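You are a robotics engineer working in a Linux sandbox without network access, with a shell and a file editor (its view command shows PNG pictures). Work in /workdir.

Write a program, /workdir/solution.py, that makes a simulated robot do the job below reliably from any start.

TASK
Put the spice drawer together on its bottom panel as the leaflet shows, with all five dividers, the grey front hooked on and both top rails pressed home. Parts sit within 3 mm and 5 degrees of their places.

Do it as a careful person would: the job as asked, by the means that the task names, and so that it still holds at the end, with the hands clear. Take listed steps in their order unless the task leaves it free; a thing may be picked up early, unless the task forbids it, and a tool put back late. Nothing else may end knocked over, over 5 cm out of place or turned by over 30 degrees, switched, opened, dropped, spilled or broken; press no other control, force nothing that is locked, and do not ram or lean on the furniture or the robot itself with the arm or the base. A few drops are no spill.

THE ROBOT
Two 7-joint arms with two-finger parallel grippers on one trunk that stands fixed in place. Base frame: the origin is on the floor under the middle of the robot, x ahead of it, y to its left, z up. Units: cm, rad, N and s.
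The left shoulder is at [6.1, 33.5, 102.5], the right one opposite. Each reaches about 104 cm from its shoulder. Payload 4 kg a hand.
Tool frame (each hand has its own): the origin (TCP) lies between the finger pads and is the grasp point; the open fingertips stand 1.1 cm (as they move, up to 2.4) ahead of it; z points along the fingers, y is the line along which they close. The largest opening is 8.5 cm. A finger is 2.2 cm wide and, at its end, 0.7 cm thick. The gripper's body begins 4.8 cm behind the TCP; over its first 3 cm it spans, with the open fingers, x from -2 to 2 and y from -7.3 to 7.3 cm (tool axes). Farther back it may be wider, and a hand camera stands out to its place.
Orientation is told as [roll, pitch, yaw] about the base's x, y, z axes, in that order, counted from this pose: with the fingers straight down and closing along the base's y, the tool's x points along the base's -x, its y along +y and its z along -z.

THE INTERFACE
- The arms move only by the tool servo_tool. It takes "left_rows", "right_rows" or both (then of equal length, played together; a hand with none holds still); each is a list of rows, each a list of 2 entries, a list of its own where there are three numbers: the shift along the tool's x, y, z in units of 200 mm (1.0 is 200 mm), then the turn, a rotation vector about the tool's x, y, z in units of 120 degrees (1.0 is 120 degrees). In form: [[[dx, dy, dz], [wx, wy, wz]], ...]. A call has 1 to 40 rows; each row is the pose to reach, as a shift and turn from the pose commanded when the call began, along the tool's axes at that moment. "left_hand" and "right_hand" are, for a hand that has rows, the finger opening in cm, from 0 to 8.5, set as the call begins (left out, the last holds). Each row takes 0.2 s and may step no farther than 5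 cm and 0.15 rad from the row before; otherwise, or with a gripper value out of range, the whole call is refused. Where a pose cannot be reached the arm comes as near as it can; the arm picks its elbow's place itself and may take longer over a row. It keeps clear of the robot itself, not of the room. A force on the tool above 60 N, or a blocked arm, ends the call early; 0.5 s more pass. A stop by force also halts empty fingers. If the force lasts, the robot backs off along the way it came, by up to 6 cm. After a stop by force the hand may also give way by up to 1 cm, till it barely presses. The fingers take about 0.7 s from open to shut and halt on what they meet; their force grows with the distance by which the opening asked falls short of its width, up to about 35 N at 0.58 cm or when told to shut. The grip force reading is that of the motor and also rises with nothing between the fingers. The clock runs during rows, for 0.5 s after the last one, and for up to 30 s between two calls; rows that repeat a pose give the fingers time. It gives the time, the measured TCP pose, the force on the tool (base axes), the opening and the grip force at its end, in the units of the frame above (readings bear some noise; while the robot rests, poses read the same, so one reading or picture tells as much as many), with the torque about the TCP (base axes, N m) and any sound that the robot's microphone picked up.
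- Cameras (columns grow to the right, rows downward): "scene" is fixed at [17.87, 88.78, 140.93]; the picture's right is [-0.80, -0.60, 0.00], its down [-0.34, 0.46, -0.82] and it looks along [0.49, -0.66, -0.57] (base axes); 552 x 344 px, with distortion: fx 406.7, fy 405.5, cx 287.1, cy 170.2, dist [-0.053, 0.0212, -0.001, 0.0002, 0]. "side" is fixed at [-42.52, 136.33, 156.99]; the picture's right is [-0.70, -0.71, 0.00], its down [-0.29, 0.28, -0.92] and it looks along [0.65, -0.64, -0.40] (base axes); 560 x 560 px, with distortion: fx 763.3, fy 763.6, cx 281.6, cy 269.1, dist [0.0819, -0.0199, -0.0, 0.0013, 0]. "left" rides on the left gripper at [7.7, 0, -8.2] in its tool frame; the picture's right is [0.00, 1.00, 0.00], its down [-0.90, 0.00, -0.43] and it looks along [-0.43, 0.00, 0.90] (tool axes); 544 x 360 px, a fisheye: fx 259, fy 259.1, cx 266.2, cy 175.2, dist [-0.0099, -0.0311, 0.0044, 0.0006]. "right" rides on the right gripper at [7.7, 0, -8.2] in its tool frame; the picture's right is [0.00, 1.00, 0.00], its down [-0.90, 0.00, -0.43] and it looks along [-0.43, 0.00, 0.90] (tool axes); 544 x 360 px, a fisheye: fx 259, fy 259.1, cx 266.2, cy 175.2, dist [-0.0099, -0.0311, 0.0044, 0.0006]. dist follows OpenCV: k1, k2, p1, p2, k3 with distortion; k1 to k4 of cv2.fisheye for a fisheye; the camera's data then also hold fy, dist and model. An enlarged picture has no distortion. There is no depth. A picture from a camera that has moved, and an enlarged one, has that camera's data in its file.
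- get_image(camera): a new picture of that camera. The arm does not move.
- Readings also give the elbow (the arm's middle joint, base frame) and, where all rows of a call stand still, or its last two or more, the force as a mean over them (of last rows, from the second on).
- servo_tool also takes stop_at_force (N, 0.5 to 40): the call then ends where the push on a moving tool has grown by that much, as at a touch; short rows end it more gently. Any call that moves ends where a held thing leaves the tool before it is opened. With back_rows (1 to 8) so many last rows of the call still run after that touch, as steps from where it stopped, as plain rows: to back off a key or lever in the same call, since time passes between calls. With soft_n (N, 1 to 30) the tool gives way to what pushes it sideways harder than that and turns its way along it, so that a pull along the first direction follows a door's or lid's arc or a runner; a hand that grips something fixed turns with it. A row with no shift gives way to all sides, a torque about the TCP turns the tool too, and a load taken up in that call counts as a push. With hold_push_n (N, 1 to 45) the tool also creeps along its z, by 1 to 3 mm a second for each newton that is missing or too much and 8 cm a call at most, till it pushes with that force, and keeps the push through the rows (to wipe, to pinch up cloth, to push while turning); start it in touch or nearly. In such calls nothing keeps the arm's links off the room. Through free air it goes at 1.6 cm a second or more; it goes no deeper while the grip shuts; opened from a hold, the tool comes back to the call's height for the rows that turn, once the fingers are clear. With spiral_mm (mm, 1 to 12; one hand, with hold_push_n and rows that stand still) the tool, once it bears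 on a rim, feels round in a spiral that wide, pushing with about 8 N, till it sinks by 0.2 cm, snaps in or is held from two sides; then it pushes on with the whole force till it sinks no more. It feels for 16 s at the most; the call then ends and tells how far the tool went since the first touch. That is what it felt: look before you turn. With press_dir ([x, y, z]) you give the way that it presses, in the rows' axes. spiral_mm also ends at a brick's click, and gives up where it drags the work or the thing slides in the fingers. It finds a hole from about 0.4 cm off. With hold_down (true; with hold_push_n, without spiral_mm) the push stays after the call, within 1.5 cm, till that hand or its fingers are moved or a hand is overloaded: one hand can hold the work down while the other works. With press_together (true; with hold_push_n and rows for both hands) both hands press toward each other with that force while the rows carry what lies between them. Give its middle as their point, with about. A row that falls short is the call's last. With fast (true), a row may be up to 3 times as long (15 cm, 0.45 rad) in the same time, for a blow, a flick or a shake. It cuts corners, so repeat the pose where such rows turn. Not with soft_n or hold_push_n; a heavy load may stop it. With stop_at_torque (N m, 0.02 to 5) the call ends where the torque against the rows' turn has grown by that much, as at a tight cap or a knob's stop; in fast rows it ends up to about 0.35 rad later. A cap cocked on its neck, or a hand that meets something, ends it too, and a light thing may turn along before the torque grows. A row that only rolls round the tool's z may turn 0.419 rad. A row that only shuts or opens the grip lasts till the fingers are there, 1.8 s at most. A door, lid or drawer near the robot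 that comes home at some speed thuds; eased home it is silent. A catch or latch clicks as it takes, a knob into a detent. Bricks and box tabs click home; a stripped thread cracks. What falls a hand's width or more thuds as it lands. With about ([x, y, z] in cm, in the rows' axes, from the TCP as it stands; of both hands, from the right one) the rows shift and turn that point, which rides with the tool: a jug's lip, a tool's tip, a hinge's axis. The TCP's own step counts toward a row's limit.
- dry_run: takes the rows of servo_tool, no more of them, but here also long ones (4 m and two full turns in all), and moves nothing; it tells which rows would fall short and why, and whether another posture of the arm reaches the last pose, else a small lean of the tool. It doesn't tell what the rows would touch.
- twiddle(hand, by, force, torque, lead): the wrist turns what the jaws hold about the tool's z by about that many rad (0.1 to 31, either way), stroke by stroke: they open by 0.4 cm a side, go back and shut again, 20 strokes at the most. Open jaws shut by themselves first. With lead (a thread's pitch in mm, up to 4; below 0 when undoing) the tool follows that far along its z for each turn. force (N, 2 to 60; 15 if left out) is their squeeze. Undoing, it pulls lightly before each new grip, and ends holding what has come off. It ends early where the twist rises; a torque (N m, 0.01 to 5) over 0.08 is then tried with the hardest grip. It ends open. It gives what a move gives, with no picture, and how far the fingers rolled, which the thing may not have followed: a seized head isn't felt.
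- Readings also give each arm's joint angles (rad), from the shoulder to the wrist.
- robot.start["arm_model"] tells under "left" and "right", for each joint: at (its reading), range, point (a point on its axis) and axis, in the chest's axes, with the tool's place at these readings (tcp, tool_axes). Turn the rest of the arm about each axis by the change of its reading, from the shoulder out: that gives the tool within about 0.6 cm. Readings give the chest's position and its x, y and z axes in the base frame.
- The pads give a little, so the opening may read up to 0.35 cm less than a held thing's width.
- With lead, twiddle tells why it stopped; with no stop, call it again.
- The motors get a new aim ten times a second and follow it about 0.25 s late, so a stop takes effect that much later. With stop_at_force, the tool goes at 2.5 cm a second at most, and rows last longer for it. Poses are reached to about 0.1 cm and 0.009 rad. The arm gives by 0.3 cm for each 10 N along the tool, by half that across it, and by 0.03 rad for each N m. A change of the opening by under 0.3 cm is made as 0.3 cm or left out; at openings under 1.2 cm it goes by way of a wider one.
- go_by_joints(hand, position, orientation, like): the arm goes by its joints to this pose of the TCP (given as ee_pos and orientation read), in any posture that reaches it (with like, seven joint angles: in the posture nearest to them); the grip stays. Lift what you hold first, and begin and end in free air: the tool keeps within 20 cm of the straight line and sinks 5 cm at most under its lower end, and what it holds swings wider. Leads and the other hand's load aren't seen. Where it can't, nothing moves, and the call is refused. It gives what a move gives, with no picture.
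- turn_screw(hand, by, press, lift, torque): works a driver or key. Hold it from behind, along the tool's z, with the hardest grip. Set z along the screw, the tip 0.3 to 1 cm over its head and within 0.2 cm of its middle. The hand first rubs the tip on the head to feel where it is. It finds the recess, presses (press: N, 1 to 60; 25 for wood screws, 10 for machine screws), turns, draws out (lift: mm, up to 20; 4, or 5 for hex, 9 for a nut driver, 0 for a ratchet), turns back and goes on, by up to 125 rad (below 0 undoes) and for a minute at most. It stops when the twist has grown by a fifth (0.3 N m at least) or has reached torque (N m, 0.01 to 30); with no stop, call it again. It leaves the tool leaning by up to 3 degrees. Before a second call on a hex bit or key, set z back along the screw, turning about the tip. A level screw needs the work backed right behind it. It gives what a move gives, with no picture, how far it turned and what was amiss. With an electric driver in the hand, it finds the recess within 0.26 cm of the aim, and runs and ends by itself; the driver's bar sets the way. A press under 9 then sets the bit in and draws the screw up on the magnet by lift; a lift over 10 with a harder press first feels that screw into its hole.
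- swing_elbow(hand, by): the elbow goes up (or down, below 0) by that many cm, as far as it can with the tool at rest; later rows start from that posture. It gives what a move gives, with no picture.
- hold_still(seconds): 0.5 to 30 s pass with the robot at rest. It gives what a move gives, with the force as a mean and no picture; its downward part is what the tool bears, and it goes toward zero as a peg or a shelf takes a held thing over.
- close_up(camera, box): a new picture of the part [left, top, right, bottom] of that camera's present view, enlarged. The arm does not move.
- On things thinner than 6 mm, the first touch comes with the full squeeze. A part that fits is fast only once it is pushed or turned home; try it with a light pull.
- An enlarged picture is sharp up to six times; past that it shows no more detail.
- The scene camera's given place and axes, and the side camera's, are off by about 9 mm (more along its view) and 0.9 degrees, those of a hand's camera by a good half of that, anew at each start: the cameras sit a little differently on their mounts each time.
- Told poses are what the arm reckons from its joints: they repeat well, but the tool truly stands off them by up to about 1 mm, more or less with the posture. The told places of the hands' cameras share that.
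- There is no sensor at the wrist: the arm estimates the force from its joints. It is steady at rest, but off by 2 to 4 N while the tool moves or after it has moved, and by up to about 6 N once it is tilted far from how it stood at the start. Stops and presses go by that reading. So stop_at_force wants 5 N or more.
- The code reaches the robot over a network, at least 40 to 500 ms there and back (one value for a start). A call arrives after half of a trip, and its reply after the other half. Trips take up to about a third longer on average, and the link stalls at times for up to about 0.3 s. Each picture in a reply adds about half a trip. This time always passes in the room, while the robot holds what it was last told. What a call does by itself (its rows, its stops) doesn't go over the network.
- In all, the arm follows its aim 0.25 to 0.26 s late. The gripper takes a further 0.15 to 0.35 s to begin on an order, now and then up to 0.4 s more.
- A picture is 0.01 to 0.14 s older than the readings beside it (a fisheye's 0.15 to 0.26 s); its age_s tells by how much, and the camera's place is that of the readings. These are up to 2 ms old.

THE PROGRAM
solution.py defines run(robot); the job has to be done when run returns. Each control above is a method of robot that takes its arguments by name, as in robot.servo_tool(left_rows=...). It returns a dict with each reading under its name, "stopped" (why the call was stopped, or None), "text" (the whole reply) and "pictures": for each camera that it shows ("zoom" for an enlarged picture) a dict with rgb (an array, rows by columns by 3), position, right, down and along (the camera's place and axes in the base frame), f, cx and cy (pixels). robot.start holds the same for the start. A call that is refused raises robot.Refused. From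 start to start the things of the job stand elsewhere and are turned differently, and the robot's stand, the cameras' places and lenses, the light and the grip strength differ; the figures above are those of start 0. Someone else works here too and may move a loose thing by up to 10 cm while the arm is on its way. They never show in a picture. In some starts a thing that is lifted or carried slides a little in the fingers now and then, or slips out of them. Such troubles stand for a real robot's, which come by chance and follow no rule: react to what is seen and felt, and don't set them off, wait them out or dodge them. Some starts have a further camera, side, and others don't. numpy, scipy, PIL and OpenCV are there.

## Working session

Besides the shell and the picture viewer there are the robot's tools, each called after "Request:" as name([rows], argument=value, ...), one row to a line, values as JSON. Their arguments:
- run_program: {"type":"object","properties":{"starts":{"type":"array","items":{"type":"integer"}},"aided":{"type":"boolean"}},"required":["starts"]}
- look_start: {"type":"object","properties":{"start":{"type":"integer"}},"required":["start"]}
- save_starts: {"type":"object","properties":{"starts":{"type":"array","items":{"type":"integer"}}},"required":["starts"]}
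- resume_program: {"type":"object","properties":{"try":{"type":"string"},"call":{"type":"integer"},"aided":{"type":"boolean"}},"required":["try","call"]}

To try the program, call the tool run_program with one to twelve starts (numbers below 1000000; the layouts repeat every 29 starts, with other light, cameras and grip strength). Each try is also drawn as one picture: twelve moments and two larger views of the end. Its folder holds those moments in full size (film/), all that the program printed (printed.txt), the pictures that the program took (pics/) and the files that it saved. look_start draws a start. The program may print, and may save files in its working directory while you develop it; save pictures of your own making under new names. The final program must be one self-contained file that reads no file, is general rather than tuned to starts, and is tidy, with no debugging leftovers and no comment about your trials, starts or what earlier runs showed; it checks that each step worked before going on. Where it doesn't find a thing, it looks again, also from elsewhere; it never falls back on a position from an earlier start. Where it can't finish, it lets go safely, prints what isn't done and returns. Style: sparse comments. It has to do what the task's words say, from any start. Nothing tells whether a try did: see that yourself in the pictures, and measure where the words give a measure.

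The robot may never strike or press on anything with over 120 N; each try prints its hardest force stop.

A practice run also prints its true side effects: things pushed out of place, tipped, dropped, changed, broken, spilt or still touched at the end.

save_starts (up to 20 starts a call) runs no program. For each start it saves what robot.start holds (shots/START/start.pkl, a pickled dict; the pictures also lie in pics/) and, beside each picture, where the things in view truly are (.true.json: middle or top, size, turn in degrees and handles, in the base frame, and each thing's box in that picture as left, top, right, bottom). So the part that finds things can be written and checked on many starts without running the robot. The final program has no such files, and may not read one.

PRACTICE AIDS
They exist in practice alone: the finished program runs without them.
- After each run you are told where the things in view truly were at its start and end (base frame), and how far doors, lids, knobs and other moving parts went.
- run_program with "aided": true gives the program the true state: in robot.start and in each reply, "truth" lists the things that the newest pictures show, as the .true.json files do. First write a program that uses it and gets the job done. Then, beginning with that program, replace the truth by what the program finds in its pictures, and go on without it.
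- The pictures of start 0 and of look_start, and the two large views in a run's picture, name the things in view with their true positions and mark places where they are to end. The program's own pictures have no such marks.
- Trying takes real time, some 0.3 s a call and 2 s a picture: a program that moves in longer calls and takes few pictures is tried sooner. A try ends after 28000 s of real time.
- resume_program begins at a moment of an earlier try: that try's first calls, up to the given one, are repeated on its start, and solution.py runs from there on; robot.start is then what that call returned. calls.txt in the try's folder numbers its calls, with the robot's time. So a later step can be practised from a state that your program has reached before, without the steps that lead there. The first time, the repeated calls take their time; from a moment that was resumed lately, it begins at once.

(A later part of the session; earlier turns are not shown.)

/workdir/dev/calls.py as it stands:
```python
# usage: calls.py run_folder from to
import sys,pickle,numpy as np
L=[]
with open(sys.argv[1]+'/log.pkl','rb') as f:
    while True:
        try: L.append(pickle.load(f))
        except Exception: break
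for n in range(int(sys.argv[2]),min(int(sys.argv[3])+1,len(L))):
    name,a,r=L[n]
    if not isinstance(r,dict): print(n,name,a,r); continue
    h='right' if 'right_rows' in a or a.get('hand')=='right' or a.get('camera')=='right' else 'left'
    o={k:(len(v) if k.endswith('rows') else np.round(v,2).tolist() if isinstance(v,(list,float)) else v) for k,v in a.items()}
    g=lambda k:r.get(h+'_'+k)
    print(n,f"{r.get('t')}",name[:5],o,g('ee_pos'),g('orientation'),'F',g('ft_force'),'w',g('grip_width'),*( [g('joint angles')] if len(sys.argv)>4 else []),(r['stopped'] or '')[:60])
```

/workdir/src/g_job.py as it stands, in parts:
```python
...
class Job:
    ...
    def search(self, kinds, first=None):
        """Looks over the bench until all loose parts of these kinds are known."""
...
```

Request:
run_program(starts=[100,101,102,103,104,105,106,107,108,109,110,111], aided=true)

```text
start 100: the program ran to its end; ended at 88 s after 32 calls; force stops 0; side effects: none; picture: runs/016_start100/film.png
truly, at the start (base frame, cm): drawer bottom middle [72.0, 19.4, 75.2], turned 0.0 degrees; drawer side middle [65.6, 51.4, 78.0], turned -88.0 degrees; drawer end middle [65.8, 47.1, 77.6], turned 92.0 degrees; dark divider middle [72.6, -2.4, 77.3], turned -90.0 degrees; drawer side middle [65.9, 42.8, 78.0], turned 92.0 degrees; drawer end middle [66.1, 38.4, 77.6], turned -88.0 degrees; dark divider middle [72.7, -9.8, 77.3], turned -90.0 degrees; light divider middle [72.6, 1.3, 77.3], turned -90.0 degrees; light divider middle [72.6, -6.1, 77.3], turned -90.0 degrees; light divider middle [72.7, -13.5, 77.3], turned -90.0 degrees; grey shaker front middle [64.2, 64.0, 78.4], turned 113.0 degrees; walnut top rail middle [70.9, -18.1, 74.6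], turned -88.0 degrees; walnut top rail middle [72.2, -26.5, 74.6], turned 77.0 degrees; divider rack middle [72.6, -6.1, 75.1], turned -90.0 degrees
truly, at the end (base frame, cm): drawer bottom middle [66.0, 19.5, 75.2], turned 0.0 degrees; drawer side middle [65.6, 51.4, 78.0], turned -88.0 degrees; drawer end middle [65.8, 47.1, 77.6], turned 92.0 degrees; dark divider middle [72.6, -2.4, 77.3], turned -90.0 degrees; drawer side middle [65.9, 42.8, 78.0], turned 92.0 degrees; drawer end middle [66.1, 38.4, 77.6], turned -88.0 degrees; dark divider middle [72.7, -9.8, 77.3], turned -90.0 degrees; light divider middle [72.6, 1.3, 77.3], turned -90.0 degrees; light divider middle [72.6, -6.1, 77.3], turned -90.0 degrees; light divider middle [72.7, -13.5, 77.3], turned -90.0 degrees; grey shaker front middle [64.2, 64.0, 78.4], turned 113.0 degrees; walnut top rail middle [70.9, -18.1, 74.6], turned -88.0 degrees; walnut top rail middle [72.2, -26.5, 74.6], turned 77.0 degrees; maple clamping caul middle [70.2, -63.3, 90.4], turned 89.0 degrees; board rack middle [65.8, 44.9, 75.1], turned -88.0 degrees; maple clamping caul middle [77.1, -63.7, 90.4], turned 89.0 degrees
Not done: the left arm did not arrive (stopped in row 1 (left hand): the held thing left the tool; the commanded pose is now the measured one). Still to fit: 2 side, 2 end, 2 dark, 3 light, 1 front, 2 rail.
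calls 32 t 87.5

start 101: the program ran to its end; ended at 302 s after 176 calls; force stops 0; side effects: none; picture: runs/016_start101/film.png
truly, at the start (base frame, cm): drawer bottom middle [65.9, 15.0, 75.2], turned -89.0 degrees; drawer side middle [59.6, 45.5, 78.0], turned -100.0 degrees; drawer end middle [58.9, 41.2, 77.6], turned 80.0 degrees; dark divider middle [68.3, -7.2, 77.3], turned -81.0 degrees; drawer side middle [58.1, 36.9, 78.0], turned 80.0 degrees; drawer end middle [57.3, 32.6, 77.6], turned -100.0 degrees; dark divider middle [69.4, -14.5, 77.3], turned -81.0 degrees; light divider middle [67.7, -3.5, 77.3], turned -81.0 degrees; light divider middle [68.9, -10.8, 77.3], turned -81.0 degrees; light divider middle [70.0, -18.1, 77.3], turned -81.0 degrees; grey shaker front middle [59.1, 57.8, 78.4], turned -78.0 degrees; walnut top rail middle [62.1, -24.2, 74.6], turned -92.0 degrees; walnut top rail middle [60.4, -32.0, 74.6], turned -94.0 degrees; board rack middle [58.5, 39.0, 75.1], turned -100.0 degrees; divider rack middle [68.9, -10.8, 75.1], turned -81.0 degrees
truly, at the end (base frame, cm): drawer bottom middle [64.5, 14.8, 75.2], turned -89.0 degrees; drawer side middle [64.3, 26.1, 78.4], turned -89.0 degrees; drawer end middle [58.9, 41.0, 77.6], turned 80.0 degrees; dark divider middle [68.3, -7.2, 77.3], turned -81.0 degrees; drawer side middle [64.7, 3.4, 78.4], turned 91.0 degrees; drawer end middle [75.4, 14.9, 78.0], turned -179.0 degrees; dark divider middle [69.4, -14.5, 77.3], turned -81.0 degrees; light divider middle [67.7, -3.5, 77.3], turned -81.0 degrees; light divider middle [68.9, -10.8, 77.3], turned -81.0 degrees; light divider middle [70.0, -18.1, 77.3], turned -81.0 degrees; grey shaker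 front middle [59.1, 57.8, 78.4], turned -78.0 degrees; walnut top rail middle [62.1, -24.2, 74.6], turned -92.0 degrees; walnut top rail middle [60.4, -32.0, 74.6], turned -94.0 degrees; board rack middle [58.4, 38.8, 75.1], turned -100.0 degrees; maple clamping caul middle [65.2, -68.2, 90.4], turned 89.0 degrees; maple clamping caul middle [72.2, -68.7, 90.4], turned 89.0 degrees
Not done: the end sticks above its seat. Still to fit: 1 end, 2 dark, 3 light, 1 front, 2 rail.
calls 176 t 301.9

start 102: the program ran to its end; ended at 205 s after 100 calls; force stops 0; side effects: none; picture: runs/016_start102/film.png
truly, at the start (base frame, cm): drawer bottom middle [67.8, 13.3, 75.2], turned -87.0 degrees; drawer side middle [65.9, 45.8, 78.0], turned -86.0 degrees; drawer end middle [66.2, 41.4, 77.6], turned 94.0 degrees; dark divider middle [70.7, -7.5, 77.3], turned -94.0 degrees; drawer side middle [66.5, 37.1, 78.0], turned 94.0 degrees; drawer end middle [66.8, 32.8, 77.6], turned -86.0 degrees; dark divider middle [70.1, -14.9, 77.3], turned -94.0 degrees; light divider middle [70.9, -3.8, 77.3], turned -94.0 degrees; light divider middle [70.4, -11.2, 77.3], turned -94.0 degrees; light divider middle [69.9, -18.6, 77.3], turned -94.0 degrees; grey shaker front middle [77.1, 62.8, 78.4], turned -71.0 degrees; walnut top rail middle [69.5, -24.5, 74.6], turned -89.0 degrees; walnut top rail middle [68.5, -31.4, 74.6], turned -107.0 degrees; divider rack middle [70.4, -11.2, 75.1], turned -94.0 degrees
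truly, at the end (base frame, cm): drawer bottom middle [65.3, 13.1, 75.2], turned -87.0 degrees; drawer side middle [64.7, 24.4, 78.4], turned -87.0 degrees; drawer end middle [66.2, 41.4, 77.6], turned 94.0 degrees; dark divider middle [70.7, -7.5, 77.3], turned -94.0 degrees; drawer side middle [65.9, 1.8, 78.4], turned 93.0 degrees; drawer end middle [66.8, 32.7, 77.6], turned -86.0 degrees; dark divider middle [70.1, -14.9, 77.3], turned -94.0 degrees; light divider middle [70.9, -3.8, 77.3], turned -94.0 degrees; light divider middle [70.4, -11.2, 77.3], turned -94.0 degrees; light divider middle [69.9, -18.6, 77.3], turned -94.0 degrees; grey shaker front middle [77.1, 62.8, 78.4], turned -71.0 degrees; walnut top rail middle [69.5, -24.5, 74.6], turned -89.0 degrees; walnut top rail middle [68.5, -31.4, 74.6], turned -107.0 degrees; maple clamping caul middle [70.2, -68.3, 90.4], turned 89.0 degrees; board rack middle [66.4, 39.2, 75.1], turned -86.0 degrees
Not done: the end slipped out of the left hand. Still to fit: 2 end, 2 dark, 3 light, 1 front, 2 rail.
calls 100 t 205.2

start 103: the program ran to its end; ended at 692 s after 435 calls; force stops 0; side effects: none; picture: runs/016_start103/film.png
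truly, at the start (base frame, cm): drawer bottom middle [66.7, 22.2, 75.2], turned -90.0 degrees; drawer side middle [70.1, 57.7, 78.0], turned -88.0 degrees; drawer end middle [70.2, 53.3, 77.6], turned 92.0 degrees; dark divider middle [65.2, 1.0, 77.3], turned -88.0 degrees; drawer side middle [70.4, 49.0, 78.0], turned 92.0 degrees; drawer end middle [70.6, 44.6, 77.6], turned -88.0 degrees; dark divider middle [65.4, -6.4, 77.3], turned -88.0 degrees; light divider middle [65.1, 4.7, 77.3], turned -88.0 degrees; light divider middle [65.3, -2.7, 77.3], turned -88.0 degrees; light divider middle [65.5, -10.1, 77.3], turned -88.0 degrees; grey shaker front middle [73.5, 72.8, 78.4], turned 69.0 degrees; walnut top rail middle [72.1, -15.8, 74.6], turned 90.0 degrees; walnut top rail middle [69.9, -21.4, 74.6], turned -94.0 degrees; divider rack middle [65.3, -2.7, 75.1], turned -88.0 degrees; board rack middle [70.3, 51.1, 75.1], turned -88.0 degrees
truly, at the end (base frame, cm): drawer bottom middle [64.3, 22.1, 75.2], turned -90.0 degrees; drawer side middle [64.3, 33.4, 78.4], turned -90.0 degrees; drawer end middle [53.4, 22.1, 78.0], turned 0.0 degrees; dark divider middle [64.3, 18.5, 77.7], turned -90.0 degrees; drawer side middle [64.2, 10.7, 78.4], turned 90.0 degrees; drawer end middle [75.2, 22.0, 78.0], turned 180.0 degrees; dark divider middle [64.4, 25.6, 77.7], turned -90.0 degrees; light divider middle [64.3, 22.0, 77.7], turned 180.0 degrees; light divider middle [58.9, 22.1, 77.7], turned 180.0 degrees; light divider middle [69.7, 22.0, 77.7], turned 180.0 degrees; grey shaker front middle [51.0, 22.0, 78.5], turned 0.0 degrees; walnut top rail middle [64.2, 10.7, 81.5], turned 90.0 degrees; walnut top rail middle [64.3, 33.4, 81.5], turned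 -90.0 degrees; maple clamping caul middle [70.2, -58.3, 90.4], turned 89.0 degrees; maple clamping caul middle [77.1, -58.7, 90.4], turned 89.0 degrees; board rack middle [70.3, 51.0, 75.1], turned -87.0 degrees
The drawer is assembled.
calls 435 t 691.8

start 104: the program ran to its end; ended at 667 s after 387 calls; force stops 0; side effects: none; picture: runs/016_start104/film.png
truly, at the start (base frame, cm): drawer bottom middle [65.5, 14.7, 75.2], turned -88.0 degrees; drawer side middle [63.4, 49.5, 78.0], turned -64.0 degrees; drawer end middle [65.3, 45.6, 77.6], turned 116.0 degrees; dark divider middle [64.6, -6.8, 77.3], turned -91.0 degrees; drawer side middle [67.2, 41.7, 78.0], turned 116.0 degrees; drawer end middle [69.1, 37.7, 77.6], turned -64.0 degrees; dark divider middle [64.5, -14.2, 77.3], turned -91.0 degrees; light divider middle [64.7, -3.1, 77.3], turned -91.0 degrees; light divider middle [64.5, -10.5, 77.3], turned -91.0 degrees; light divider middle [64.4, -17.9, 77.3], turned -91.0 degrees; grey shaker front middle [72.8, 67.7, 78.4], turned 96.0 degrees; walnut top rail middle [62.6, -23.2, 74.6], turned -94.0 degrees; walnut top rail middle [62.6, -29.9, 74.6], turned -86.0 degrees; divider rack middle [64.5, -10.5, 75.1], turned -91.0 degrees; board rack middle [66.3, 43.6, 75.1], turned -64.0 degrees
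truly, at the end (base frame, cm): drawer bottom middle [65.6, 14.8, 75.2], turned -88.0 degrees; drawer side middle [65.2, 26.1, 78.4], turned -88.0 degrees; drawer end middle [54.7, 14.4, 78.0], turned 2.0 degrees; dark divider middle [65.8, 11.2, 77.7], turned -88.0 degrees; drawer side middle [66.0, 3.4, 78.4], turned 92.0 degrees; drawer end middle [76.5, 15.2, 78.0], turned -178.0 degrees; dark divider middle [65.5, 18.4, 77.7], turned -88.0 degrees; light divider middle [65.6, 14.8, 77.7], turned -178.0 degrees; light divider middle [60.2, 14.6, 77.7], turned -178.0 degrees; light divider middle [71.0, 15.0, 77.7], turned -178.0 degrees; grey shaker front middle [52.2, 14.4, 78.5], turned 2.0 degrees; walnut top rail middle [65.2, 26.1, 81.5], turned -88.0 degrees; walnut top rail middle [66.0, 3.4, 81.5], turned -88.0 degrees; maple clamping caul middle [65.2, -68.3, 90.4], turned 89.0 degrees; board rack middle [66.3, 43.6, 75.1], turned -64.0 degrees; maple clamping caul middle [72.1, -68.7, 90.4], turned 89.0 degrees
The drawer is assembled.
calls 387 t 666.7

start 105: the program ran to its end; ended at 636 s after 398 calls; force stops 0; side effects: none; picture: runs/016_start105/film.png
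truly, at the start (base frame, cm): drawer bottom middle [70.8, 24.9, 75.2], turned -85.0 degrees; drawer side middle [74.9, 57.7, 78.0], turned -96.0 degrees; drawer end middle [74.5, 53.4, 77.6], turned 84.0 degrees; dark divider middle [68.0, 4.1, 77.3], turned -91.0 degrees; drawer side middle [74.0, 49.0, 78.0], turned 84.0 degrees; drawer end middle [73.5, 44.7, 77.6], turned -96.0 degrees; dark divider middle [67.8, -3.3, 77.3], turned -91.0 degrees; light divider middle [68.1, 7.8, 77.3], turned -91.0 degrees; light divider middle [67.9, 0.4, 77.3], turned -91.0 degrees; light divider middle [67.7, -7.0, 77.3], turned -91.0 degrees; grey shaker front middle [71.3, 70.6, 78.4], turned -107.0 degrees; walnut top rail middle [67.6, -14.1, 74.6], turned -82.0 degrees; walnut top rail middle [74.5, -23.3, 74.6], turned -111.0 degrees; divider rack middle [67.9, 0.4, 75.1], turned -91.0 degrees
truly, at the end (base frame, cm): drawer bottom middle [65.4, 24.6, 75.2], turned -85.0 degrees; drawer side middle [64.3, 35.9, 78.4], turned -85.0 degrees; drawer end middle [54.5, 23.5, 78.0], turned 5.0 degrees; dark divider middle [65.1, 28.1, 77.7], turned -85.0 degrees; drawer side middle [66.4, 13.3, 78.4], turned 95.0 degrees; drawer end middle [76.2, 25.6, 78.0], turned -175.0 degrees; dark divider middle [65.7, 20.9, 77.7], turned -85.0 degrees; light divider middle [70.7, 25.0, 77.7], turned -175.0 degrees; light divider middle [60.0, 24.0, 77.7], turned -175.0 degrees; light divider middle [65.4, 24.5, 77.7], turned -175.0 degrees; grey shaker front middle [52.1, 23.2, 78.5], turned 5.0 degrees; walnut top rail middle [64.3, 35.9, 81.5], turned -85.0 degrees; walnut top rail middle [66.4, 13.3, 81.5], turned -85.0 degrees; maple clamping caul middle [75.2, -58.3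, 90.4], turned 89.0 degrees
The drawer is assembled.
calls 398 t 636.4

start 106: the program ran to its end; ended at 256 s after 166 calls; force stops 0; side effects: none; picture: runs/016_start106/film.png
truly, at the start (base frame, cm): drawer bottom middle [66.8, 23.3, 75.2], turned -88.0 degrees; drawer side middle [67.9, 58.0, 78.0], turned -84.0 degrees; drawer end middle [68.3, 53.6, 77.6], turned 96.0 degrees; dark divider middle [71.9, 2.2, 77.3], turned -87.0 degrees; drawer side middle [68.7, 49.3, 78.0], turned 96.0 degrees; drawer end middle [69.2, 45.0, 77.6], turned -84.0 degrees; dark divider middle [72.3, -5.2, 77.3], turned -87.0 degrees; light divider middle [71.7, 5.9, 77.3], turned -87.0 degrees; light divider middle [72.1, -1.5, 77.3], turned -87.0 degrees; light divider middle [72.5, -8.9, 77.3], turned -87.0 degrees; grey shaker front middle [75.4, 68.3, 78.4], turned -87.0 degrees; walnut top rail middle [74.3, -16.9, 74.6], turned -93.0 degrees; walnut top rail middle [73.3, -23.7, 74.6], turned 104.0 degrees; divider rack middle [72.1, -1.5, 75.1], turned -87.0 degrees; maple clamping caul middle [70.2, -58.3, 90.4], turned 89.0 degrees
truly, at the end (base frame, cm): drawer bottom middle [64.2, 23.5, 75.2], turned -89.0 degrees; drawer side middle [63.9, 34.8, 78.4], turned -89.0 degrees; drawer end middle [68.0, 53.5, 77.6], turned 96.0 degrees; dark divider middle [71.9, 2.2, 77.3], turned -87.0 degrees; drawer side middle [64.5, 12.1, 78.4], turned 91.0 degrees; drawer end middle [75.1, 23.7, 78.0], turned -179.0 degrees; dark divider middle [72.3, -5.2, 77.3], turned -87.0 degrees; light divider middle [71.7, 5.9, 77.3], turned -87.0 degrees; light divider middle [72.1, -1.5, 77.3], turned -87.0 degrees; light divider middle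 [72.5, -8.9, 77.3], turned -87.0 degrees; grey shaker front middle [75.4, 68.3, 78.4], turned -87.0 degrees; walnut top rail middle [74.3, -16.9, 74.6], turned -93.0 degrees; walnut top rail middle [73.3, -23.7, 74.6], turned 104.0 degrees; maple clamping caul middle [70.2, -58.3, 90.4], turned 89.0 degrees; maple clamping caul middle [77.1, -58.7, 90.4], turned 89.0 degrees; board rack middle [68.5, 51.4, 75.1], turned -84.0 degrees
Not done: the end sticks above its seat. Still to fit: 1 end, 2 dark, 3 light, 1 front, 2 rail.
calls 166 t 255.9

start 107: the program ran to its end; ended at 287 s after 158 calls; force stops 0; side effects: none; picture: runs/016_start107/film.png
truly, at the start (base frame, cm): drawer bottom middle [58.9, 8.2, 75.2], turned -90.0 degrees; drawer side middle [58.5, 39.6, 78.0], turned -90.0 degrees; drawer end middle [58.5, 35.3, 77.6], turned 90.0 degrees; dark divider middle [58.9, -12.1, 77.3], turned -92.0 degrees; drawer side middle [58.5, 30.9, 78.0], turned 90.0 degrees; drawer end middle [58.5, 26.6, 77.6], turned -90.0 degrees; dark divider middle [58.7, -19.5, 77.3], turned -92.0 degrees; light divider middle [59.0, -8.4, 77.3], turned -92.0 degrees; light divider middle [58.8, -15.8, 77.3], turned -92.0 degrees; light divider middle [58.5, -23.2, 77.3], turned -92.0 degrees; grey shaker front middle [58.1, 53.1, 78.4], turned -90.0 degrees; walnut top rail middle [53.4, -27.6, 74.6], turned -90.0 degrees; walnut top rail middle [69.5, -36.3, 74.6], turned 85.0 degrees; divider rack middle [58.8, -15.8, 75.1], turned -92.0 degrees; maple clamping caul middle [60.2, -73.3, 90.4], turned 89.0 degrees; board rack middle [58.5, 33.1, 75.1], turned -90.0 degrees
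truly, at the end (base frame, cm): drawer bottom middle [59.1, 8.2, 75.2], turned -90.0 degrees; drawer side middle [59.1, 19.6, 78.4], turned -90.0 degrees; drawer end middle [58.4, 35.0, 77.6], turned 91.0 degrees; dark divider middle [58.9, -12.1, 77.3], turned -92.0 degrees; drawer side middle [59.0, -3.1, 78.4], turned 90.0 degrees; drawer end middle [70.0, 8.2, 78.0], turned 180.0 degrees; dark divider middle [58.7, -19.5, 77.3], turned -92.0 degrees; light divider middle [59.0, -8.4, 77.3], turned -92.0 degrees; light divider middle [58.8, -15.8, 77.3], turned -92.0 degrees; light divider middle [58.5, -23.2, 77.3], turned -92.0 degrees; grey shaker front middle [58.1, 53.1, 78.4], turned -90.0 degrees; walnut top rail middle [53.4, -27.6, 74.6], turned -90.0 degrees; walnut top rail middle [69.5, -36.3, 74.6], turned 85.0 degrees; maple clamping caul middle [60.2, -73.3, 90.4], turned 89.0 degrees; board rack middle [58.5, 32.9, 75.1], turned -89.0 degrees; maple clamping caul middle [67.1, -73.7, 90.4], turned 89.0 degrees
Not done: the end sticks above its seat. Still to fit: 1 end, 2 dark, 3 light, 1 front, 2 rail.
calls 158 t 287.3

start 108: the program ran to its end; ended at 52 s after 19 calls; force stops 0; side effects: none; picture: runs/016_start108/film.png
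truly, at the start (base frame, cm): drawer bottom middle [55.2, 13.9, 75.2], turned 95.0 degrees; drawer side middle [60.7, 46.4, 78.0], turned -90.0 degrees; drawer end middle [60.7, 42.1, 77.6], turned 90.0 degrees; dark divider middle [55.9, -6.7, 77.3], turned -91.0 degrees; drawer side middle [60.7, 37.7, 78.0], turned 90.0 degrees; drawer end middle [60.6, 33.4, 77.6], turned -90.0 degrees; dark divider middle [55.8, -14.1, 77.3], turned -91.0 degrees; light divider middle [56.0, -3.0, 77.3], turned -91.0 degrees; light divider middle [55.9, -10.4, 77.3], turned -91.0 degrees; light divider middle [55.7, -17.8, 77.3], turned -91.0 degrees; grey shaker front middle [65.1, 63.6, 78.4], turned -78.0 degrees; walnut top rail middle [59.2, -23.1, 74.6], turned -90.0 degrees; walnut top rail middle [69.2, -30.9, 74.6], turned -97.0 degrees; divider rack middle [55.9, -10.4, 75.1], turned -91.0 degrees; board rack middle [60.7, 39.9, 75.1], turned -90.0 degrees
truly, at the end (base frame, cm): drawer bottom middle [55.2, 13.9, 75.2], turned 95.0 degrees; drawer side middle [60.7, 46.4, 78.0], turned -90.0 degrees; drawer end middle [60.7, 42.1, 77.6], turned 90.0 degrees; dark divider middle [55.9, -6.7, 77.3], turned -91.0 degrees; drawer side middle [60.7, 37.7, 78.0], turned 90.0 degrees; drawer end middle [60.6, 33.4, 77.6], turned -90.0 degrees; dark divider middle [55.8, -14.1, 77.3], turned -91.0 degrees; light divider middle [56.0, -3.0, 77.3], turned -91.0 degrees; light divider middle [55.9, -10.4, 77.3], turned -91.0 degrees; light divider middle [55.7, -17.8, 77.3], turned -91.0 degrees; grey shaker front middle [65.1, 63.6, 78.4], turned -78.0 degrees; walnut top rail middle [59.2, -23.1, 74.6], turned -90.0 degrees; walnut top rail middle [69.2, -30.9,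 74.6], turned -97.0 degrees; maple clamping caul middle [60.2, -68.3, 90.4], turned 89.0 degrees; board rack middle [60.7, 39.9, 75.1], turned -90.0 degrees; maple clamping caul middle [67.1, -68.7, 90.4], turned 89.0 degrees
Not done: the left arm did not arrive (left hand out of reach, approached as far as the arm can: row 1 (row 1: joint 4 at its end (1 is at the shoulder); short by 0.5 cm and 0.0 rad)). Still to fit: 2 side, 2 end, 2 dark, 3 light, 1 front, 2 rail.
calls 19 t 51.7

start 109: the program ran to its end; ended at 726 s after 396 calls; force stops 0; side effects: none; picture: runs/016_start109/film.png
truly, at the start (base frame, cm): drawer bottom middle [61.1, 17.8, 75.2], turned -91.0 degrees; drawer side middle [59.7, 49.0, 78.0], turned -90.0 degrees; drawer end middle [59.7, 44.6, 77.6], turned 90.0 degrees; dark divider middle [66.2, -2.2, 77.3], turned -93.0 degrees; drawer side middle [59.6, 40.3, 78.0], turned 90.0 degrees; drawer end middle [59.6, 35.9, 77.6], turned -90.0 degrees; dark divider middle [65.8, -9.6, 77.3], turned -93.0 degrees; light divider middle [66.4, 1.5, 77.3], turned -93.0 degrees; light divider middle [66.0, -5.9, 77.3], turned -93.0 degrees; light divider middle [65.6, -13.3, 77.3], turned -93.0 degrees; grey shaker front middle [66.4, 61.2, 78.4], turned 69.0 degrees; walnut top rail middle [62.6, -20.5, 74.6], turned -93.0 degrees; walnut top rail middle [76.7, -27.0, 74.6], turned 92.0 degrees; divider rack middle [66.0, -5.9, 75.1], turned -93.0 degrees; board rack middle [59.7, 42.5, 75.1], turned -90.0 degrees
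truly, at the end (base frame, cm): drawer bottom middle [61.2, 17.8, 75.2], turned -91.0 degrees; drawer side middle [61.3, 29.2, 78.4], turned -91.0 degrees; drawer end middle [50.3, 18.0, 78.0], turned -1.0 degrees; dark divider middle [61.2, 21.5, 77.7], turned -91.0 degrees; drawer side middle [61.0, 6.5, 78.4], turned 89.0 degrees; drawer end middle [72.1, 17.7, 78.0], turned 179.0 degrees; dark divider middle [61.1, 14.3, 77.7], turned -91.0 degrees; light divider middle [55.8, 18.0, 77.7], turned 179.0 degrees; light divider middle [66.6, 17.8, 77.7], turned 179.0 degrees; light divider middle [61.2, 17.9, 77.7], turned 179.0 degrees; grey shaker front middle [47.8, 18.0, 78.5], turned -1.0 degrees; walnut top rail middle [61.3, 29.2, 81.5], turned -91.0 degrees; walnut top rail middle [61.0, 6.5, 81.5], turned 89.0 degrees; maple clamping caul middle [65.2, -63.3, 90.4], turned 89.0 degrees; board rack middle [59.6, 42.5, 75.1], turned -91.0 degrees; maple clamping caul middle [72.1, -63.7, 90.4], turned 89.0 degrees
The drawer is assembled.
calls 396 t 725.4

start 110: the program ran to its end; ended at 559 s after 372 calls; force stops 0; side effects: none; picture: runs/016_start110/film.png
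truly, at the start (base frame, cm): drawer bottom middle [69.6, 34.0, 75.2], turned -82.0 degrees; drawer side middle [69.6, 66.5, 78.0], turned -100.0 degrees; drawer end middle [68.8, 62.2, 77.6], turned 80.0 degrees; dark divider middle [69.6, 7.5, 77.3], turned -92.0 degrees; drawer side middle [68.0, 57.9, 78.0], turned 80.0 degrees; drawer end middle [67.2, 53.6, 77.6], turned -100.0 degrees; dark divider middle [69.3, 0.1, 77.3], turned -92.0 degrees; light divider middle [69.8, 11.2, 77.3], turned -92.0 degrees; light divider middle [69.5, 3.8, 77.3], turned -92.0 degrees; light divider middle [69.2, -3.6, 77.3], turned -92.0 degrees; grey shaker front middle [69.1, 80.5, 78.4], turned 72.0 degrees; walnut top rail middle [73.1, -10.7, 74.6], turned -96.0 degrees; walnut top rail middle [71.1, -18.5, 74.6], turned 84.0 degrees; divider rack middle [69.5, 3.8, 75.1], turned -92.0 degrees; board rack middle [68.4, 60.0, 75.1], turned -100.0 degrees
truly, at the end (base frame, cm): drawer bottom middle [64.0, 32.8, 75.2], turned -82.0 degrees; drawer side middle [62.4, 44.1, 78.4], turned -82.0 degrees; drawer end middle [53.2, 31.3, 78.0], turned 8.0 degrees; dark divider middle [64.6, 29.3, 77.7], turned -82.0 degrees; drawer side middle [65.6, 21.6, 78.4], turned 98.0 degrees; drawer end middle [74.8, 34.4, 78.0], turned -172.0 degrees; dark divider middle [63.6, 36.4, 77.7], turned -82.0 degrees; light divider middle [69.4, 33.6, 77.7], turned -172.0 degrees; light divider middle [58.7, 32.1, 77.7], turned -172.0 degrees; light divider middle [64.0, 32.8, 77.7], turned -172.0 degrees; grey shaker front middle [50.8, 31.0, 78.5], turned 8.0 degrees; walnut top rail middle [62.4, 44.1, 81.5], turned -82.0 degrees; walnut top rail middle [65.6, 21.6, 81.5], turned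 98.0 degrees; maple clamping caul middle [70.2, -53.3, 90.4], turned 89.0 degrees; maple clamping caul middle [77.1, -53.7, 90.4], turned 89.0 degrees; board rack middle [68.4, 59.9, 75.1], turned -100.0 degrees
The drawer is assembled.
calls 372 t 558.5

start 111: the program ran to its end; ended at 265 s after 164 calls; force stops 0; side effects: none; picture: runs/016_start111/film.png
truly, at the start (base frame, cm): drawer bottom middle [74.1, 14.6, 75.2], turned 102.0 degrees; drawer side middle [77.4, 47.0, 78.0], turned -92.0 degrees; drawer end middle [77.2, 42.7, 77.6], turned 88.0 degrees; dark divider middle [71.2, -7.1, 77.3], turned -91.0 degrees; drawer side middle [77.0, 38.3, 78.0], turned 88.0 degrees; drawer end middle [76.9, 34.0, 77.6], turned -92.0 degrees; dark divider middle [71.0, -14.5, 77.3], turned -91.0 degrees; light divider middle [71.3, -3.4, 77.3], turned -91.0 degrees; light divider middle [71.1, -10.8, 77.3], turned -91.0 degrees; light divider middle [71.0, -18.2, 77.3], turned -91.0 degrees; grey shaker front middle [84.7, 60.4, 78.4], turned -98.0 degrees; walnut top rail middle [76.7, -24.2, 74.6], turned -84.0 degrees; walnut top rail middle [68.2, -32.9, 74.6], turned -107.0 degrees; divider rack middle [71.1, -10.8, 75.1], turned -91.0 degrees; board rack middle [77.1, 40.5, 75.1], turned -92.0 degrees
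truly, at the end (base frame, cm): drawer bottom middle [69.6, 15.3, 75.2], turned 105.0 degrees; drawer side middle [66.7, 26.3, 78.4], turned -75.0 degrees; drawer end middle [77.2, 42.6, 77.6], turned 88.0 degrees; dark divider middle [71.2, -7.1, 77.3], turned -91.0 degrees; drawer side middle [72.5, 4.3, 78.4], turned 105.0 degrees; drawer end middle [76.9, 33.8, 77.6], turned -92.0 degrees; dark divider middle [71.0, -14.5, 77.3], turned -91.0 degrees; light divider middle [71.3, -3.4, 77.3], turned -91.0 degrees; light divider middle [71.1, -10.8, 77.3], turned -91.0 degrees; light divider middle [71.0, -18.2, 77.3], turned -91.0 degrees; grey shaker front middle [84.7, 60.4, 78.4], turned -98.0 degrees; walnut top rail middle [76.7, -24.2, 74.6], turned -84.0 degrees; walnut top rail middle [68.2, -32.9, 74.6], turned -107.0 degrees; maple clamping caul middle [75.2, -68.3, 90.4], turned 89.0 degrees
Not done: the end sticks above its seat. Still to fit: 2 end, 2 dark, 3 light, 1 front, 2 rail.
calls 164 t 264.7
```

```bash
cd /workdir; for s in 101 106; do echo == $s; awk '/fit_next\(end\)/{n=NR} {a[NR]=$0} END{for(i=n;i<=NR;i++)print a[i]}' runs/016_start$s/trace.txt | cut -c1-230 | awk '!(/heights/ && $1==p){print} {p=$1}' | head -42; done
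```

```text
== 101
  [132-168] fit_next(end) RAISED Trouble: the end sticks above its seat
[168 t=284] put_back(left) ...
== 106
  [113-154] fit_next(end) RAISED Trouble: the end sticks above its seat
[154 t=238] put_back(left) ...
```

```bash
cd /workdir; for s in 102 107 111; do echo == $s; awk '/fit_next\(end\)/{n=NR} {a[NR]=$0} END{for(i=n;i<=NR;i++)print a[i]}' runs/016_start$s/trace.txt | cut -c1-230 | awk '!(/heights/ && $1==p){print} {p=$1}' | head -16; done
```

```text
== 102
  [92-99] fit_next(end) RAISED Slipped: the end slipped out of the left hand
== 107
  [106-149] fit_next(end) RAISED Trouble: the end sticks above its seat
[149 t=268] put_back(left) ...
== 111
  [109-153] fit_next(end) RAISED Trouble: the end sticks above its seat
[153 t=247] put_back(left) ...
```

```bash
cd /workdir; cat > dev/tr.sh <<'E'
#!/bin/bash
# usage: tr.sh run from to  : trace lines whose first call number lies in the range
python3 - "$@" <<'P'
import sys,re
f=sys.argv[1]; lo,hi=int(sys.argv[2]),int(sys.argv[3]); n=0; last=None
for l in open(f'/workdir/runs/{f}/trace.txt'):
    m=re.search(r'\[(\d+)(?:-(\d+))?|call (\d+)',l[:20])
    if m: n=int(m.group(2) or m.group(1) or m.group(3))
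    if lo<=n<=hi and l!=last: print(re.sub(r' +',' ',l.rstrip())[:int(sys.argv[4]) if len(sys.argv)>4 else 210])
    last=l
P
E
chmod +x dev/tr.sh; dev/tr.sh 016_start101 132 158; echo; dev/tr.sh 016_start106 113 140; echo;  dev/tr.sh 016_start102 92 100; python3 dev/calls.py runs/016_start102 93 100
```

```text
 [130-132] check(left, end@[75.32 14.95 75.14]/91.3) -> True [ 0.1 -0.3 0. 0. 0. 2. ] true end[75.4, 15.0, 78.0]/-179/t0/z[75.2, 80.8] panel[64.5, 14.8, 75.2]/-89/t0/z[74.0, 76.4]
[132 t=226] fit_next(end) ...
 [132-132] plan(end) -> left end@[58.9 41.13 74.71]/-10.1 -> [53.55 14.4 75.13]/-88.7 cost 0.0 G [-0.7 0. 5.6] tilt 0.55
 [135-135] confirm(end@[58.9 41.13 74.71]/-10.1, view) -> True end@[58.78 40.97 74.71]/-9.9 1.00 true end[58.8, 41.0, 77.6]/80/t0/z[74.8, 80.4]
 [132-140] take(left, end@[58.9 41.13 74.71]/-10.1, [-0.68 0. 5.6 ]/0.0) -> True F [ 0.4 1.5 -2.1] M [-0.3 0.17 -0.07] w 1.22
 [141-142] sight(left) -> 0.738 hold [-0.1 -0.3 -0.2 0.1 0. -0. ] base [ 0.1 1.5 -0.2 0. 0. 0.9] true end[53.6, 14.3, 85.2]/1/t0/z[82.3, 88.1]
 [143-145] sight(left) -> 0.647 hold [-0.1 -0.4 -0.3 0.1 0.8 -1.6] base [-0.1 0.3 0.2 0. 0. -2.2] true end[53.5, 14.5, 83.5]/1/t0/z[80.6, 86.3]
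 [145-146] settle(left, [53.54 14.61 81.03]/-88.7) -> None [ 0.1 -0.2 -0.4 -2.9 4.1 -0.8]
 [147-148] sight(left) -> 0.723 hold [-0.1 -0.3 -0.2 0.1 -0. 0.6] base [-0.1 -0.3 -0.2 0. 0. 3.6] true end[53.6, 14.5, 82.8]/1/t0/z[80.0, 85.7]
 [148-148] heights(left, [-10.9 -0. 1.2]/-90.0) -> [5.254 5.227] miss [-0.8 -0.5 52.4 -3.8 1.2 -2.4] F [-0.1 -1.1 1.2] M [ 0.35 0.1 -0.17] w 1.22
 [149-149] heights(left, [-10.9 -0. 1.2]/-90.0) -> [0.414 0.387] miss [-0.5 -0.8 4. -3.8 1.2 -2.4] F [-1.9 0.3 1.1] M [ 0.28 -0.26 -0.02] w 1.22
 [150-150] heights(left, [-10.9 -0. 1.2]/-90.0) -> [0.794 0.767] miss [-0.7 -0.9 7.8 -3.8 1.2 -2.4] F [-0.6 -1.5 -2.2] M [-0.04 -0.23 -0.09] w 1.22
 [151-151] heights(left, [-10.9 -0. 1.2]/-90.0) -> [0.413 0.43 ] miss [-0.7 0.1 4.2 -2.9 -0.8 -1.9] F [-2.8 -2.2 1.7] M [ 0.38 -0.25 0.08] w 1.22
 [152-152] heights(left, [-10.9 -0. 1.2]/-90.0) -> [0.784 0.757] miss [-0.7 0.2 7.7 -4.6 1.2 -0.9] F [-2.5 -2.6 -2.2] M [ 0.15 0.03 -0.13] w 1.22
 [153-153] heights(left, [-10.9 -0. 1.2]/-90.0) -> [0.413 0.387] miss [-1. 1.3 4. 1.4 1.2 0.7] F [-2.5 -2.1 0.1] M [ 0.34 -0.09 0.12] w 1.22
 [154-154] heights(left, [-10.9 -0. 1.2]/-90.0) -> [0.794 0.724] miss [-0.5 1.5 7.6 -0.3 3.2 1.6] F [-3. 0.1 -2.5] M [ 0. -0.06 -0.12] w 1.22
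 [155-155] heights(left, [-10.9 -0. 1.2]/-90.0) -> [0.392 0.41 ] miss [-0.6 0.8 4. 3.1 -0.8 -0.3] F [-1.9 -2. 2.4] M [0.64 0. 0.09] w 1.22
 [156-156] heights(left, [-10.9 -0. 1.2]/-90.0) -> [0.834 0.764] miss [-0.4 0.4 8. 2.2 3.2 1.2] F [-0.3 -1.4 -0.6] M [ 0.37 -0.01 0.1 ] w 1.22
 [157-157] heights(left, [-10.9 -0. 1.2]/-90.0) -> [0.423 0.397] miss [0.3 0.4 4.1 1.4 1.2 0.7] F [-2.2 -1.6 1.3] M [ 0.52 -0.19 0.17] w 1.22
 [158-158] heights(left, [-10.9 -0. 1.2]/-90.0) -> [0.763 0.737] miss [0.2 0.5 7.5 1.4 1.2 0.7] F [-1. -3.1 -1.8] M [ 0.39 -0.13 0.06] w 1.22

 [111-113] check(left, end@[75.04 23.74 75.23]/91.8) -> True [-0.3 -0.1 0. 0. 0. 1.4] true end[75.1, 23.7, 78.0]/-178/t0/z[75.2, 80.8] panel[64.2, 23.4, 75.2]/-88/t0/z[74.0, 76.4]
[113 t=181] fit_next(end) ...
 [113-113] plan(end) -> left end@[68.38 53.74 74.86]/5.8 -> [53.3 23.04 75.32]/-88.2 cost 0.1 G [-0.7 0. 5.6] tilt 0.55
 [115-115] confirm(end@[68.38 53.74 74.86]/5.8, view) -> True end@[68.31 53.6 74.86]/5.7 1.00 true end[68.3, 53.6, 77.6]/96/t0/z[74.8, 80.4]
 [113-120] take(left, end@[68.38 53.74 74.86]/5.8, [-0.68 0. 5.6 ]/0.0) -> True F [ 0.6 1.6 -1.1] M [-0.29 0.09 -0.16] w 1.21
 [121-122] sight(left) -> 0.709 hold [-0.2 -0.1 -0.2 0. -0. 0.4] base [-1.2 -1. 0.5 0. 0. -1.7] true end[53.4, 23.0, 85.3]/2/t0/z[82.4, 88.1]
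 [123-125] sight(left) -> 0.683 hold [-0.2 -0.1 -0.3 0. 0.7 -0.9] base [ 1.6 -0.5 -1.3 0. 0. 0.7] true end[53.5, 23.1, 83.6]/2/t0/z[80.8, 86.4]
 [125-132] settle(left, [53.24 23.21 81.15]/-88.3) -> None [-0.2 -0. -0.2 0.6 0.1 1.3]
 [133-134] sight(left) -> 0.734 hold [-0.1 -0.1 -0.2 0. 0. 0.4] base [-0.2 1.1 -0. 0. 0. 1.5] true end[53.3, 23.1, 82.8]/2/t0/z[80.0, 85.7]
 [134-134] heights(left, [10.9 -0. 1.2]/90.0) -> [5.127 5.14 ] miss [-1.1 -0.5 51.3 0.6 -0.6 0.7] F [-0.5 0.6 -2. ] M [-0.31 0.04 0.21] w 1.21
 [135-135] heights(left, [10.9 -0. 1.2]/90.0) -> [0.307 0.32 ] miss [-0.5 -0.5 3.1 0.6 -0.6 0.7] F [0.9 0.4 0.2] M [-0.17 0.2 -0.09] w 1.21
 [136-136] heights(left, [10.9 -0. 1.2]/90.0) -> [0.677 0.691] miss [-0.7 -0.3 6.8 -1.1 -0.6 0.6] F [-1.1 0.1 -1.8] M [-0.25 0.24 0. ] w 1.21
 [137-137] heights(left, [10.9 -0. 1.2]/90.0) -> [0.327 0.341] miss [-1.7 0. 3.3 -1.1 -0.6 -4.4] F [ 0.2 -0.6 0.4] M [0.01 0.19 0.07] w 1.21
 [138-138] heights(left, [10.9 -0. 1.2]/90.0) -> [0.677 0.691] miss [-1.6 -0.1 6.8 -1.1 -0.6 -6.4] F [ 0.4 -0.4 -1.7] M [-0.14 0.12 -0.05] w 1.21
 [139-139] heights(left, [10.9 -0. 1.2]/90.0) -> [0.297 0.332] miss [-1.8 0.3 3.1 -1.1 -1.6 -4.4] F [-0.3 0. 1.2] M [-0.08 0.35 -0.08] w 1.21
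 [140-140] heights(left, [10.9 -0. 1.2]/90.0) -> [0.707 0.721] miss [-1. 0.1 7.1 -1.1 -0.6 -4.4] F [-0.8 -0.7 -1.3] M [0. 0.25 0.18] w 1.21

 [90-92] check(left, side@[64.82 24.48 75.27]/-177.3) -> True [0.1 0.1 0. 0. 0. 0.3] true side[64.7, 24.4, 78.4]/-87/t0/z[75.2, 81.6] panel[65.3, 13.1, 75.2]/-87/t0/z[74.0, 76.4]
[92 t=188] fit_next(end) ...
 [92-92] plan(end) -> left end@[66.87 32.79 74.89]/-176.3 -> [76.26 13.63 75.27]/92.7 cost 1.3 G [0.8 0. 5.6] tilt 0.70
 [94-94] confirm(end@[66.87 32.79 74.89]/-176.3, view) -> True end@[66.88 32.71 74.89]/-176.3 0.97 true end[66.8, 32.7, 77.6]/-86/t0/z[74.8, 80.4]
 !! call 99 servo_tool: stopped in row 4 (left hand): the held thing left the tool; the commanded pose is now the measured one []
 [92-99] take(left, end@[66.87 32.79 74.89]/-176.3, [0.84 0. 5.6 ]/180.0) RAISED Slipped: the end slipped out of the left hand
 [92-99] fit_next(end) RAISED Slipped: the end slipped out of the left hand
93 191.1 servo {'left_rows': 7, 'left_hand': 3.0} [66.03, 32.77, 89.48] [0.0, 0.698, -3.074] F [0.4, -0.1, -0.8] w 3.04 
94 None get_i {'camera': 'left'} None None F None w None 
95 193.2 servo {'left_rows': 2} [66.12, 32.64, 84.05] [-0.001, 0.698, -3.074] F [2.4, -0.4, 0.8] w 3.04 
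96 195.8 servo {'left_rows': 8, 'stop_at_force': 8} [66.06, 32.64, 80.47] [0.0, 0.696, -3.072] F [1.1, -0.5, 1.8] w 3.04 
97 198.2 servo {'left_rows': 5, 'left_hand': 0.0} [66.05, 32.66, 80.49] [-0.007, 0.705, -3.077] F [2.3, -1.9, 2.4] w 1.2 
98 None get_i {'camera': 'left'} None None F None w None 
99 200.8 servo {'left_rows': 4} [66.08, 32.63, 83.02] [-0.007, 0.705, -3.077] F [0.9, -0.3, -0.2] w 0.0 stopped in row 4 (left hand): the held thing left the tool; 
100 205.2 servo {'left_rows': 16} [39.96, 44.93, 106.04] [0.005, 0.298, -3.138] F [1.8, 0.5, -0.7] w 0.0 
```

```bash
cd /workdir; for s in 101 102 103 104 105 106 107 109 110 111; do echo -n "$s: "; grep -E "sight|fit_next.*\.\.\." runs/016_start$s/trace.txt | awk '/fit_next/{gsub(/.*\(/,"");gsub(/\).*/,"");printf " | %s",$0} /sight/{for(i=1;i<=NF;i++) if($i=="->") printf " %.2f",$(i+1)} END{print ""}'; done; grep -h "!!" runs/016_*/trace.txt | grep -v snap | cut -c1-200; dev/tr.sh 016_start107 106 128;  dev/tr.sh 016_start111 109 130
```

```text
101:  | side 0.98 0.97 0.95 | side 1.00 1.00 1.00 | end 0.97 0.88 0.95 | end 0.74 0.65 0.72
102:  | side 0.91 0.97 0.99 | side 0.96 0.97 0.95 | end
103:  | side 0.99 0.99 1.00 | side 0.95 1.00 0.99 | end 0.99 0.88 0.98 | end 0.97 0.99 0.98 | dark 0.97 0.97 0.95 | dark 0.96 0.97 0.95 | light 1.00 1.00 0.99 | light 1.00 1.00 1.00 | light 0.99 1.00 1.00 | front 0.90 0.92 0.93 | rail 0.99 1.00 1.00 | rail 0.99 0.97 1.00
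104:  | side 0.93 0.98 0.97 | side 1.00 0.99 0.99 | end 0.99 0.98 0.96 | end 0.98 0.99 0.99 | dark 0.91 0.94 0.92 | dark 0.95 0.97 0.94 | light 1.00 1.00 1.00 | light 1.00 1.00 1.00 | light 0.99 0.99 1.00 | front 0.88 0.92 0.95 | rail 0.89 1.00 0.98 | rail 0.99 0.99 0.98
105:  | side 1.00 1.00 0.98 | side 0.98 0.99 1.00 | end 0.98 0.99 0.95 | end 0.99 0.96 0.95 | dark 0.99 0.99 0.98 | dark 0.98 0.97 0.98 | light 0.99 0.99 0.98 | light 0.98 0.99 0.98 | light 0.97 0.99 0.96 | front 0.88 0.91 0.92 | rail 1.00 1.00 0.98 | rail 1.00 0.99 1.00
106:  | side 0.97 0.99 1.00 | side 1.00 0.99 1.00 | end 0.99 0.98 0.99 | end 0.71 0.68 0.73
107:  | side 0.94 0.98 0.98 | side 0.99 0.99 0.99 | end 0.99 0.93 1.00 | end 0.71 0.72 0.83
109:  | side 0.99 0.97 0.96 | side 0.99 0.99 1.00 | end 0.94 0.97 0.98 | end 0.96 0.97 0.97 | dark 0.98 1.00 1.00 | dark 0.98 0.99 0.97 | light 1.00 1.00 0.99 | light 1.00 1.00 0.99 | light 0.99 1.00 1.00 | front 0.92 0.95 0.92 | rail 0.96 0.96 0.93 | rail 0.99 0.99 0.99
110:  | side 1.00 1.00 1.00 | side 0.96 0.98 1.00 | end 0.97 0.97 0.98 | end 0.99 0.98 0.99 | dark 0.99 1.00 0.97 | dark 0.98 0.96 0.97 | light 0.98 0.99 0.99 | light 0.97 0.99 0.99 | light 0.99 1.00 0.99 | front 0.91 0.95 0.96 | rail 0.99 0.98 0.97 | rail 0.99 0.99 0.99
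111:  | side 1.00 1.00 1.00 | side 0.98 0.98 0.99 | end 0.49 0.44 0.48
    !! call 23 servo_tool: stopped in row 4 (left hand): the held thing left the tool; the commanded pose is now the measured one []
    !! call 31 servo_tool: stopped in row 1 (left hand): the held thing left the tool; the commanded pose is now the measured one []
    !! call 23 servo_tool: stopped in row 3 (left hand): the held thing left the tool; the commanded pose is now the measured one []
    !! call 27 servo_tool: stopped in row 4 (left hand): the held thing left the tool; the commanded pose is now the measured one []
    !! call 99 servo_tool: stopped in row 4 (left hand): the held thing left the tool; the commanded pose is now the measured one []
    !! call 34 servo_tool: stopped in row 4 (left hand): the held thing left the tool; the commanded pose is now the measured one []
    !! call 43 servo_tool: stopped in row 4 (left hand): the held thing left the tool; the commanded pose is now the measured one []
    !! call 25 servo_tool: stopped in row 4 (left hand): the held thing left the tool; the commanded pose is now the measured one []
    !! call 32 servo_tool: stopped in row 1 (left hand): the held thing left the tool; the commanded pose is now the measured one []
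    !! call 16 servo_tool: None ['left hand out of reach, approached as far as the arm can: row 1 (row 1: joint 4 at its end (1 is at the shoulder); short by 0.5 cm and 0.0 rad)']
    !! call 23 servo_tool: stopped in row 4 (left hand): the held thing left the tool; the commanded pose is now the measured one []
    !! call 23 servo_tool: stopped in row 4 (left hand): the held thing left the tool; the commanded pose is now the measured one []
 [104-106] check(left, end@[69.81 8.17 75.2 ]/90.5) -> True [ 0.1 -0.1 0. 0. 0. 1.8] true end[69.9, 8.2, 78.0]/180/t0/z[75.2, 80.8] panel[59.0, 8.2, 75.2]/-90/t0/z[74.0, 76.4]
[106 t=196] fit_next(end) ...
 [106-106] plan(end) -> left end@[58.56 35.17 74.83]/0.4 -> [47.99 7.96 75.21]/-89.6 cost 0.0 G [-0.7 0. 5.6] tilt 0.55
 [108-108] confirm(end@[58.56 35.17 74.83]/0.4, view) -> True end@[58.49 35.03 74.83]/0.6 0.97 true end[58.5, 35.2, 77.6]/90/t0/z[74.8, 80.4]
 [106-113] take(left, end@[58.56 35.17 74.83]/0.4, [-0.68 0. 5.6 ]/0.0) -> True F [ 2.3 0.3 -2.4] M [-0.18 0.29 -0.14] w 1.22
 [114-115] sight(left) -> 0.713 hold [-0.1 -0. -0.1 0. -0.1 1. ] base [ 0.1 1.6 -0.4 0. 0. -3.6] true end[48.2, 8.0, 85.2]/0/t0/z[82.3, 88.1]
 [116-118] sight(left) -> 0.717 hold [-0.2 -0.1 -0.4 0. 1.2 0.9] base [-0.1 0.5 0.4 0. 0. -2.6] true end[48.1, 8.2, 83.5]/0/t0/z[80.6, 86.3]
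 [118-127] settle(left, [47.99 8.23 81.1 ]/-89.9) -> None [ 0.1 0. -0.4 2.1 0.4 0.3]
 [105-109] check(left, side@[66.73 26.29 75.15]/-165.0) -> True [0.4 0.1 0. 0. 0. 1.1] true side[66.8, 26.3, 78.4]/-75/t0/z[75.2, 81.6] panel[69.7, 15.3, 75.2]/105/t0/z[74.0, 76.4]
[109 t=184] fit_next(end) ...
 [109-109] plan(end) -> left end@[76.84 34.01 74.75]/177.8 -> [80.22 18.18 75.16]/105.1 cost 1.1 G [0.8 0. 5.6] tilt 0.70
 [111-111] confirm(end@[76.84 34.01 74.75]/177.8, view) -> True end@[76.81 33.83 74.75]/177.9 0.97 true end[76.9, 33.9, 77.6]/-92/t0/z[74.8, 80.4]
 [109-116] take(left, end@[76.84 34.01 74.75]/177.8, [0.84 0. 5.6 ]/180.0) -> True F [-1. 0.9 0.1] M [-0.3 0.04 -0.13] w 1.2
 [117-118] sight(left) -> 0.487 hold [ 0. -0.5 -0.1 0.1 -0.1 2.5] base [-0.2 0.2 0.1 0. 0. 0.3] true end[80.2, 18.1, 84.0]/-165/t0/z[81.1, 86.8]
 [119-121] sight(left) -> 0.442 hold [-0. -0.4 -0.1 0.1 -0.2 2.1] base [-0.8 -0.2 -0.2 0. 0. -0.8] true end[80.2, 18.1, 82.3]/-165/t0/z[79.5, 85.1]
```

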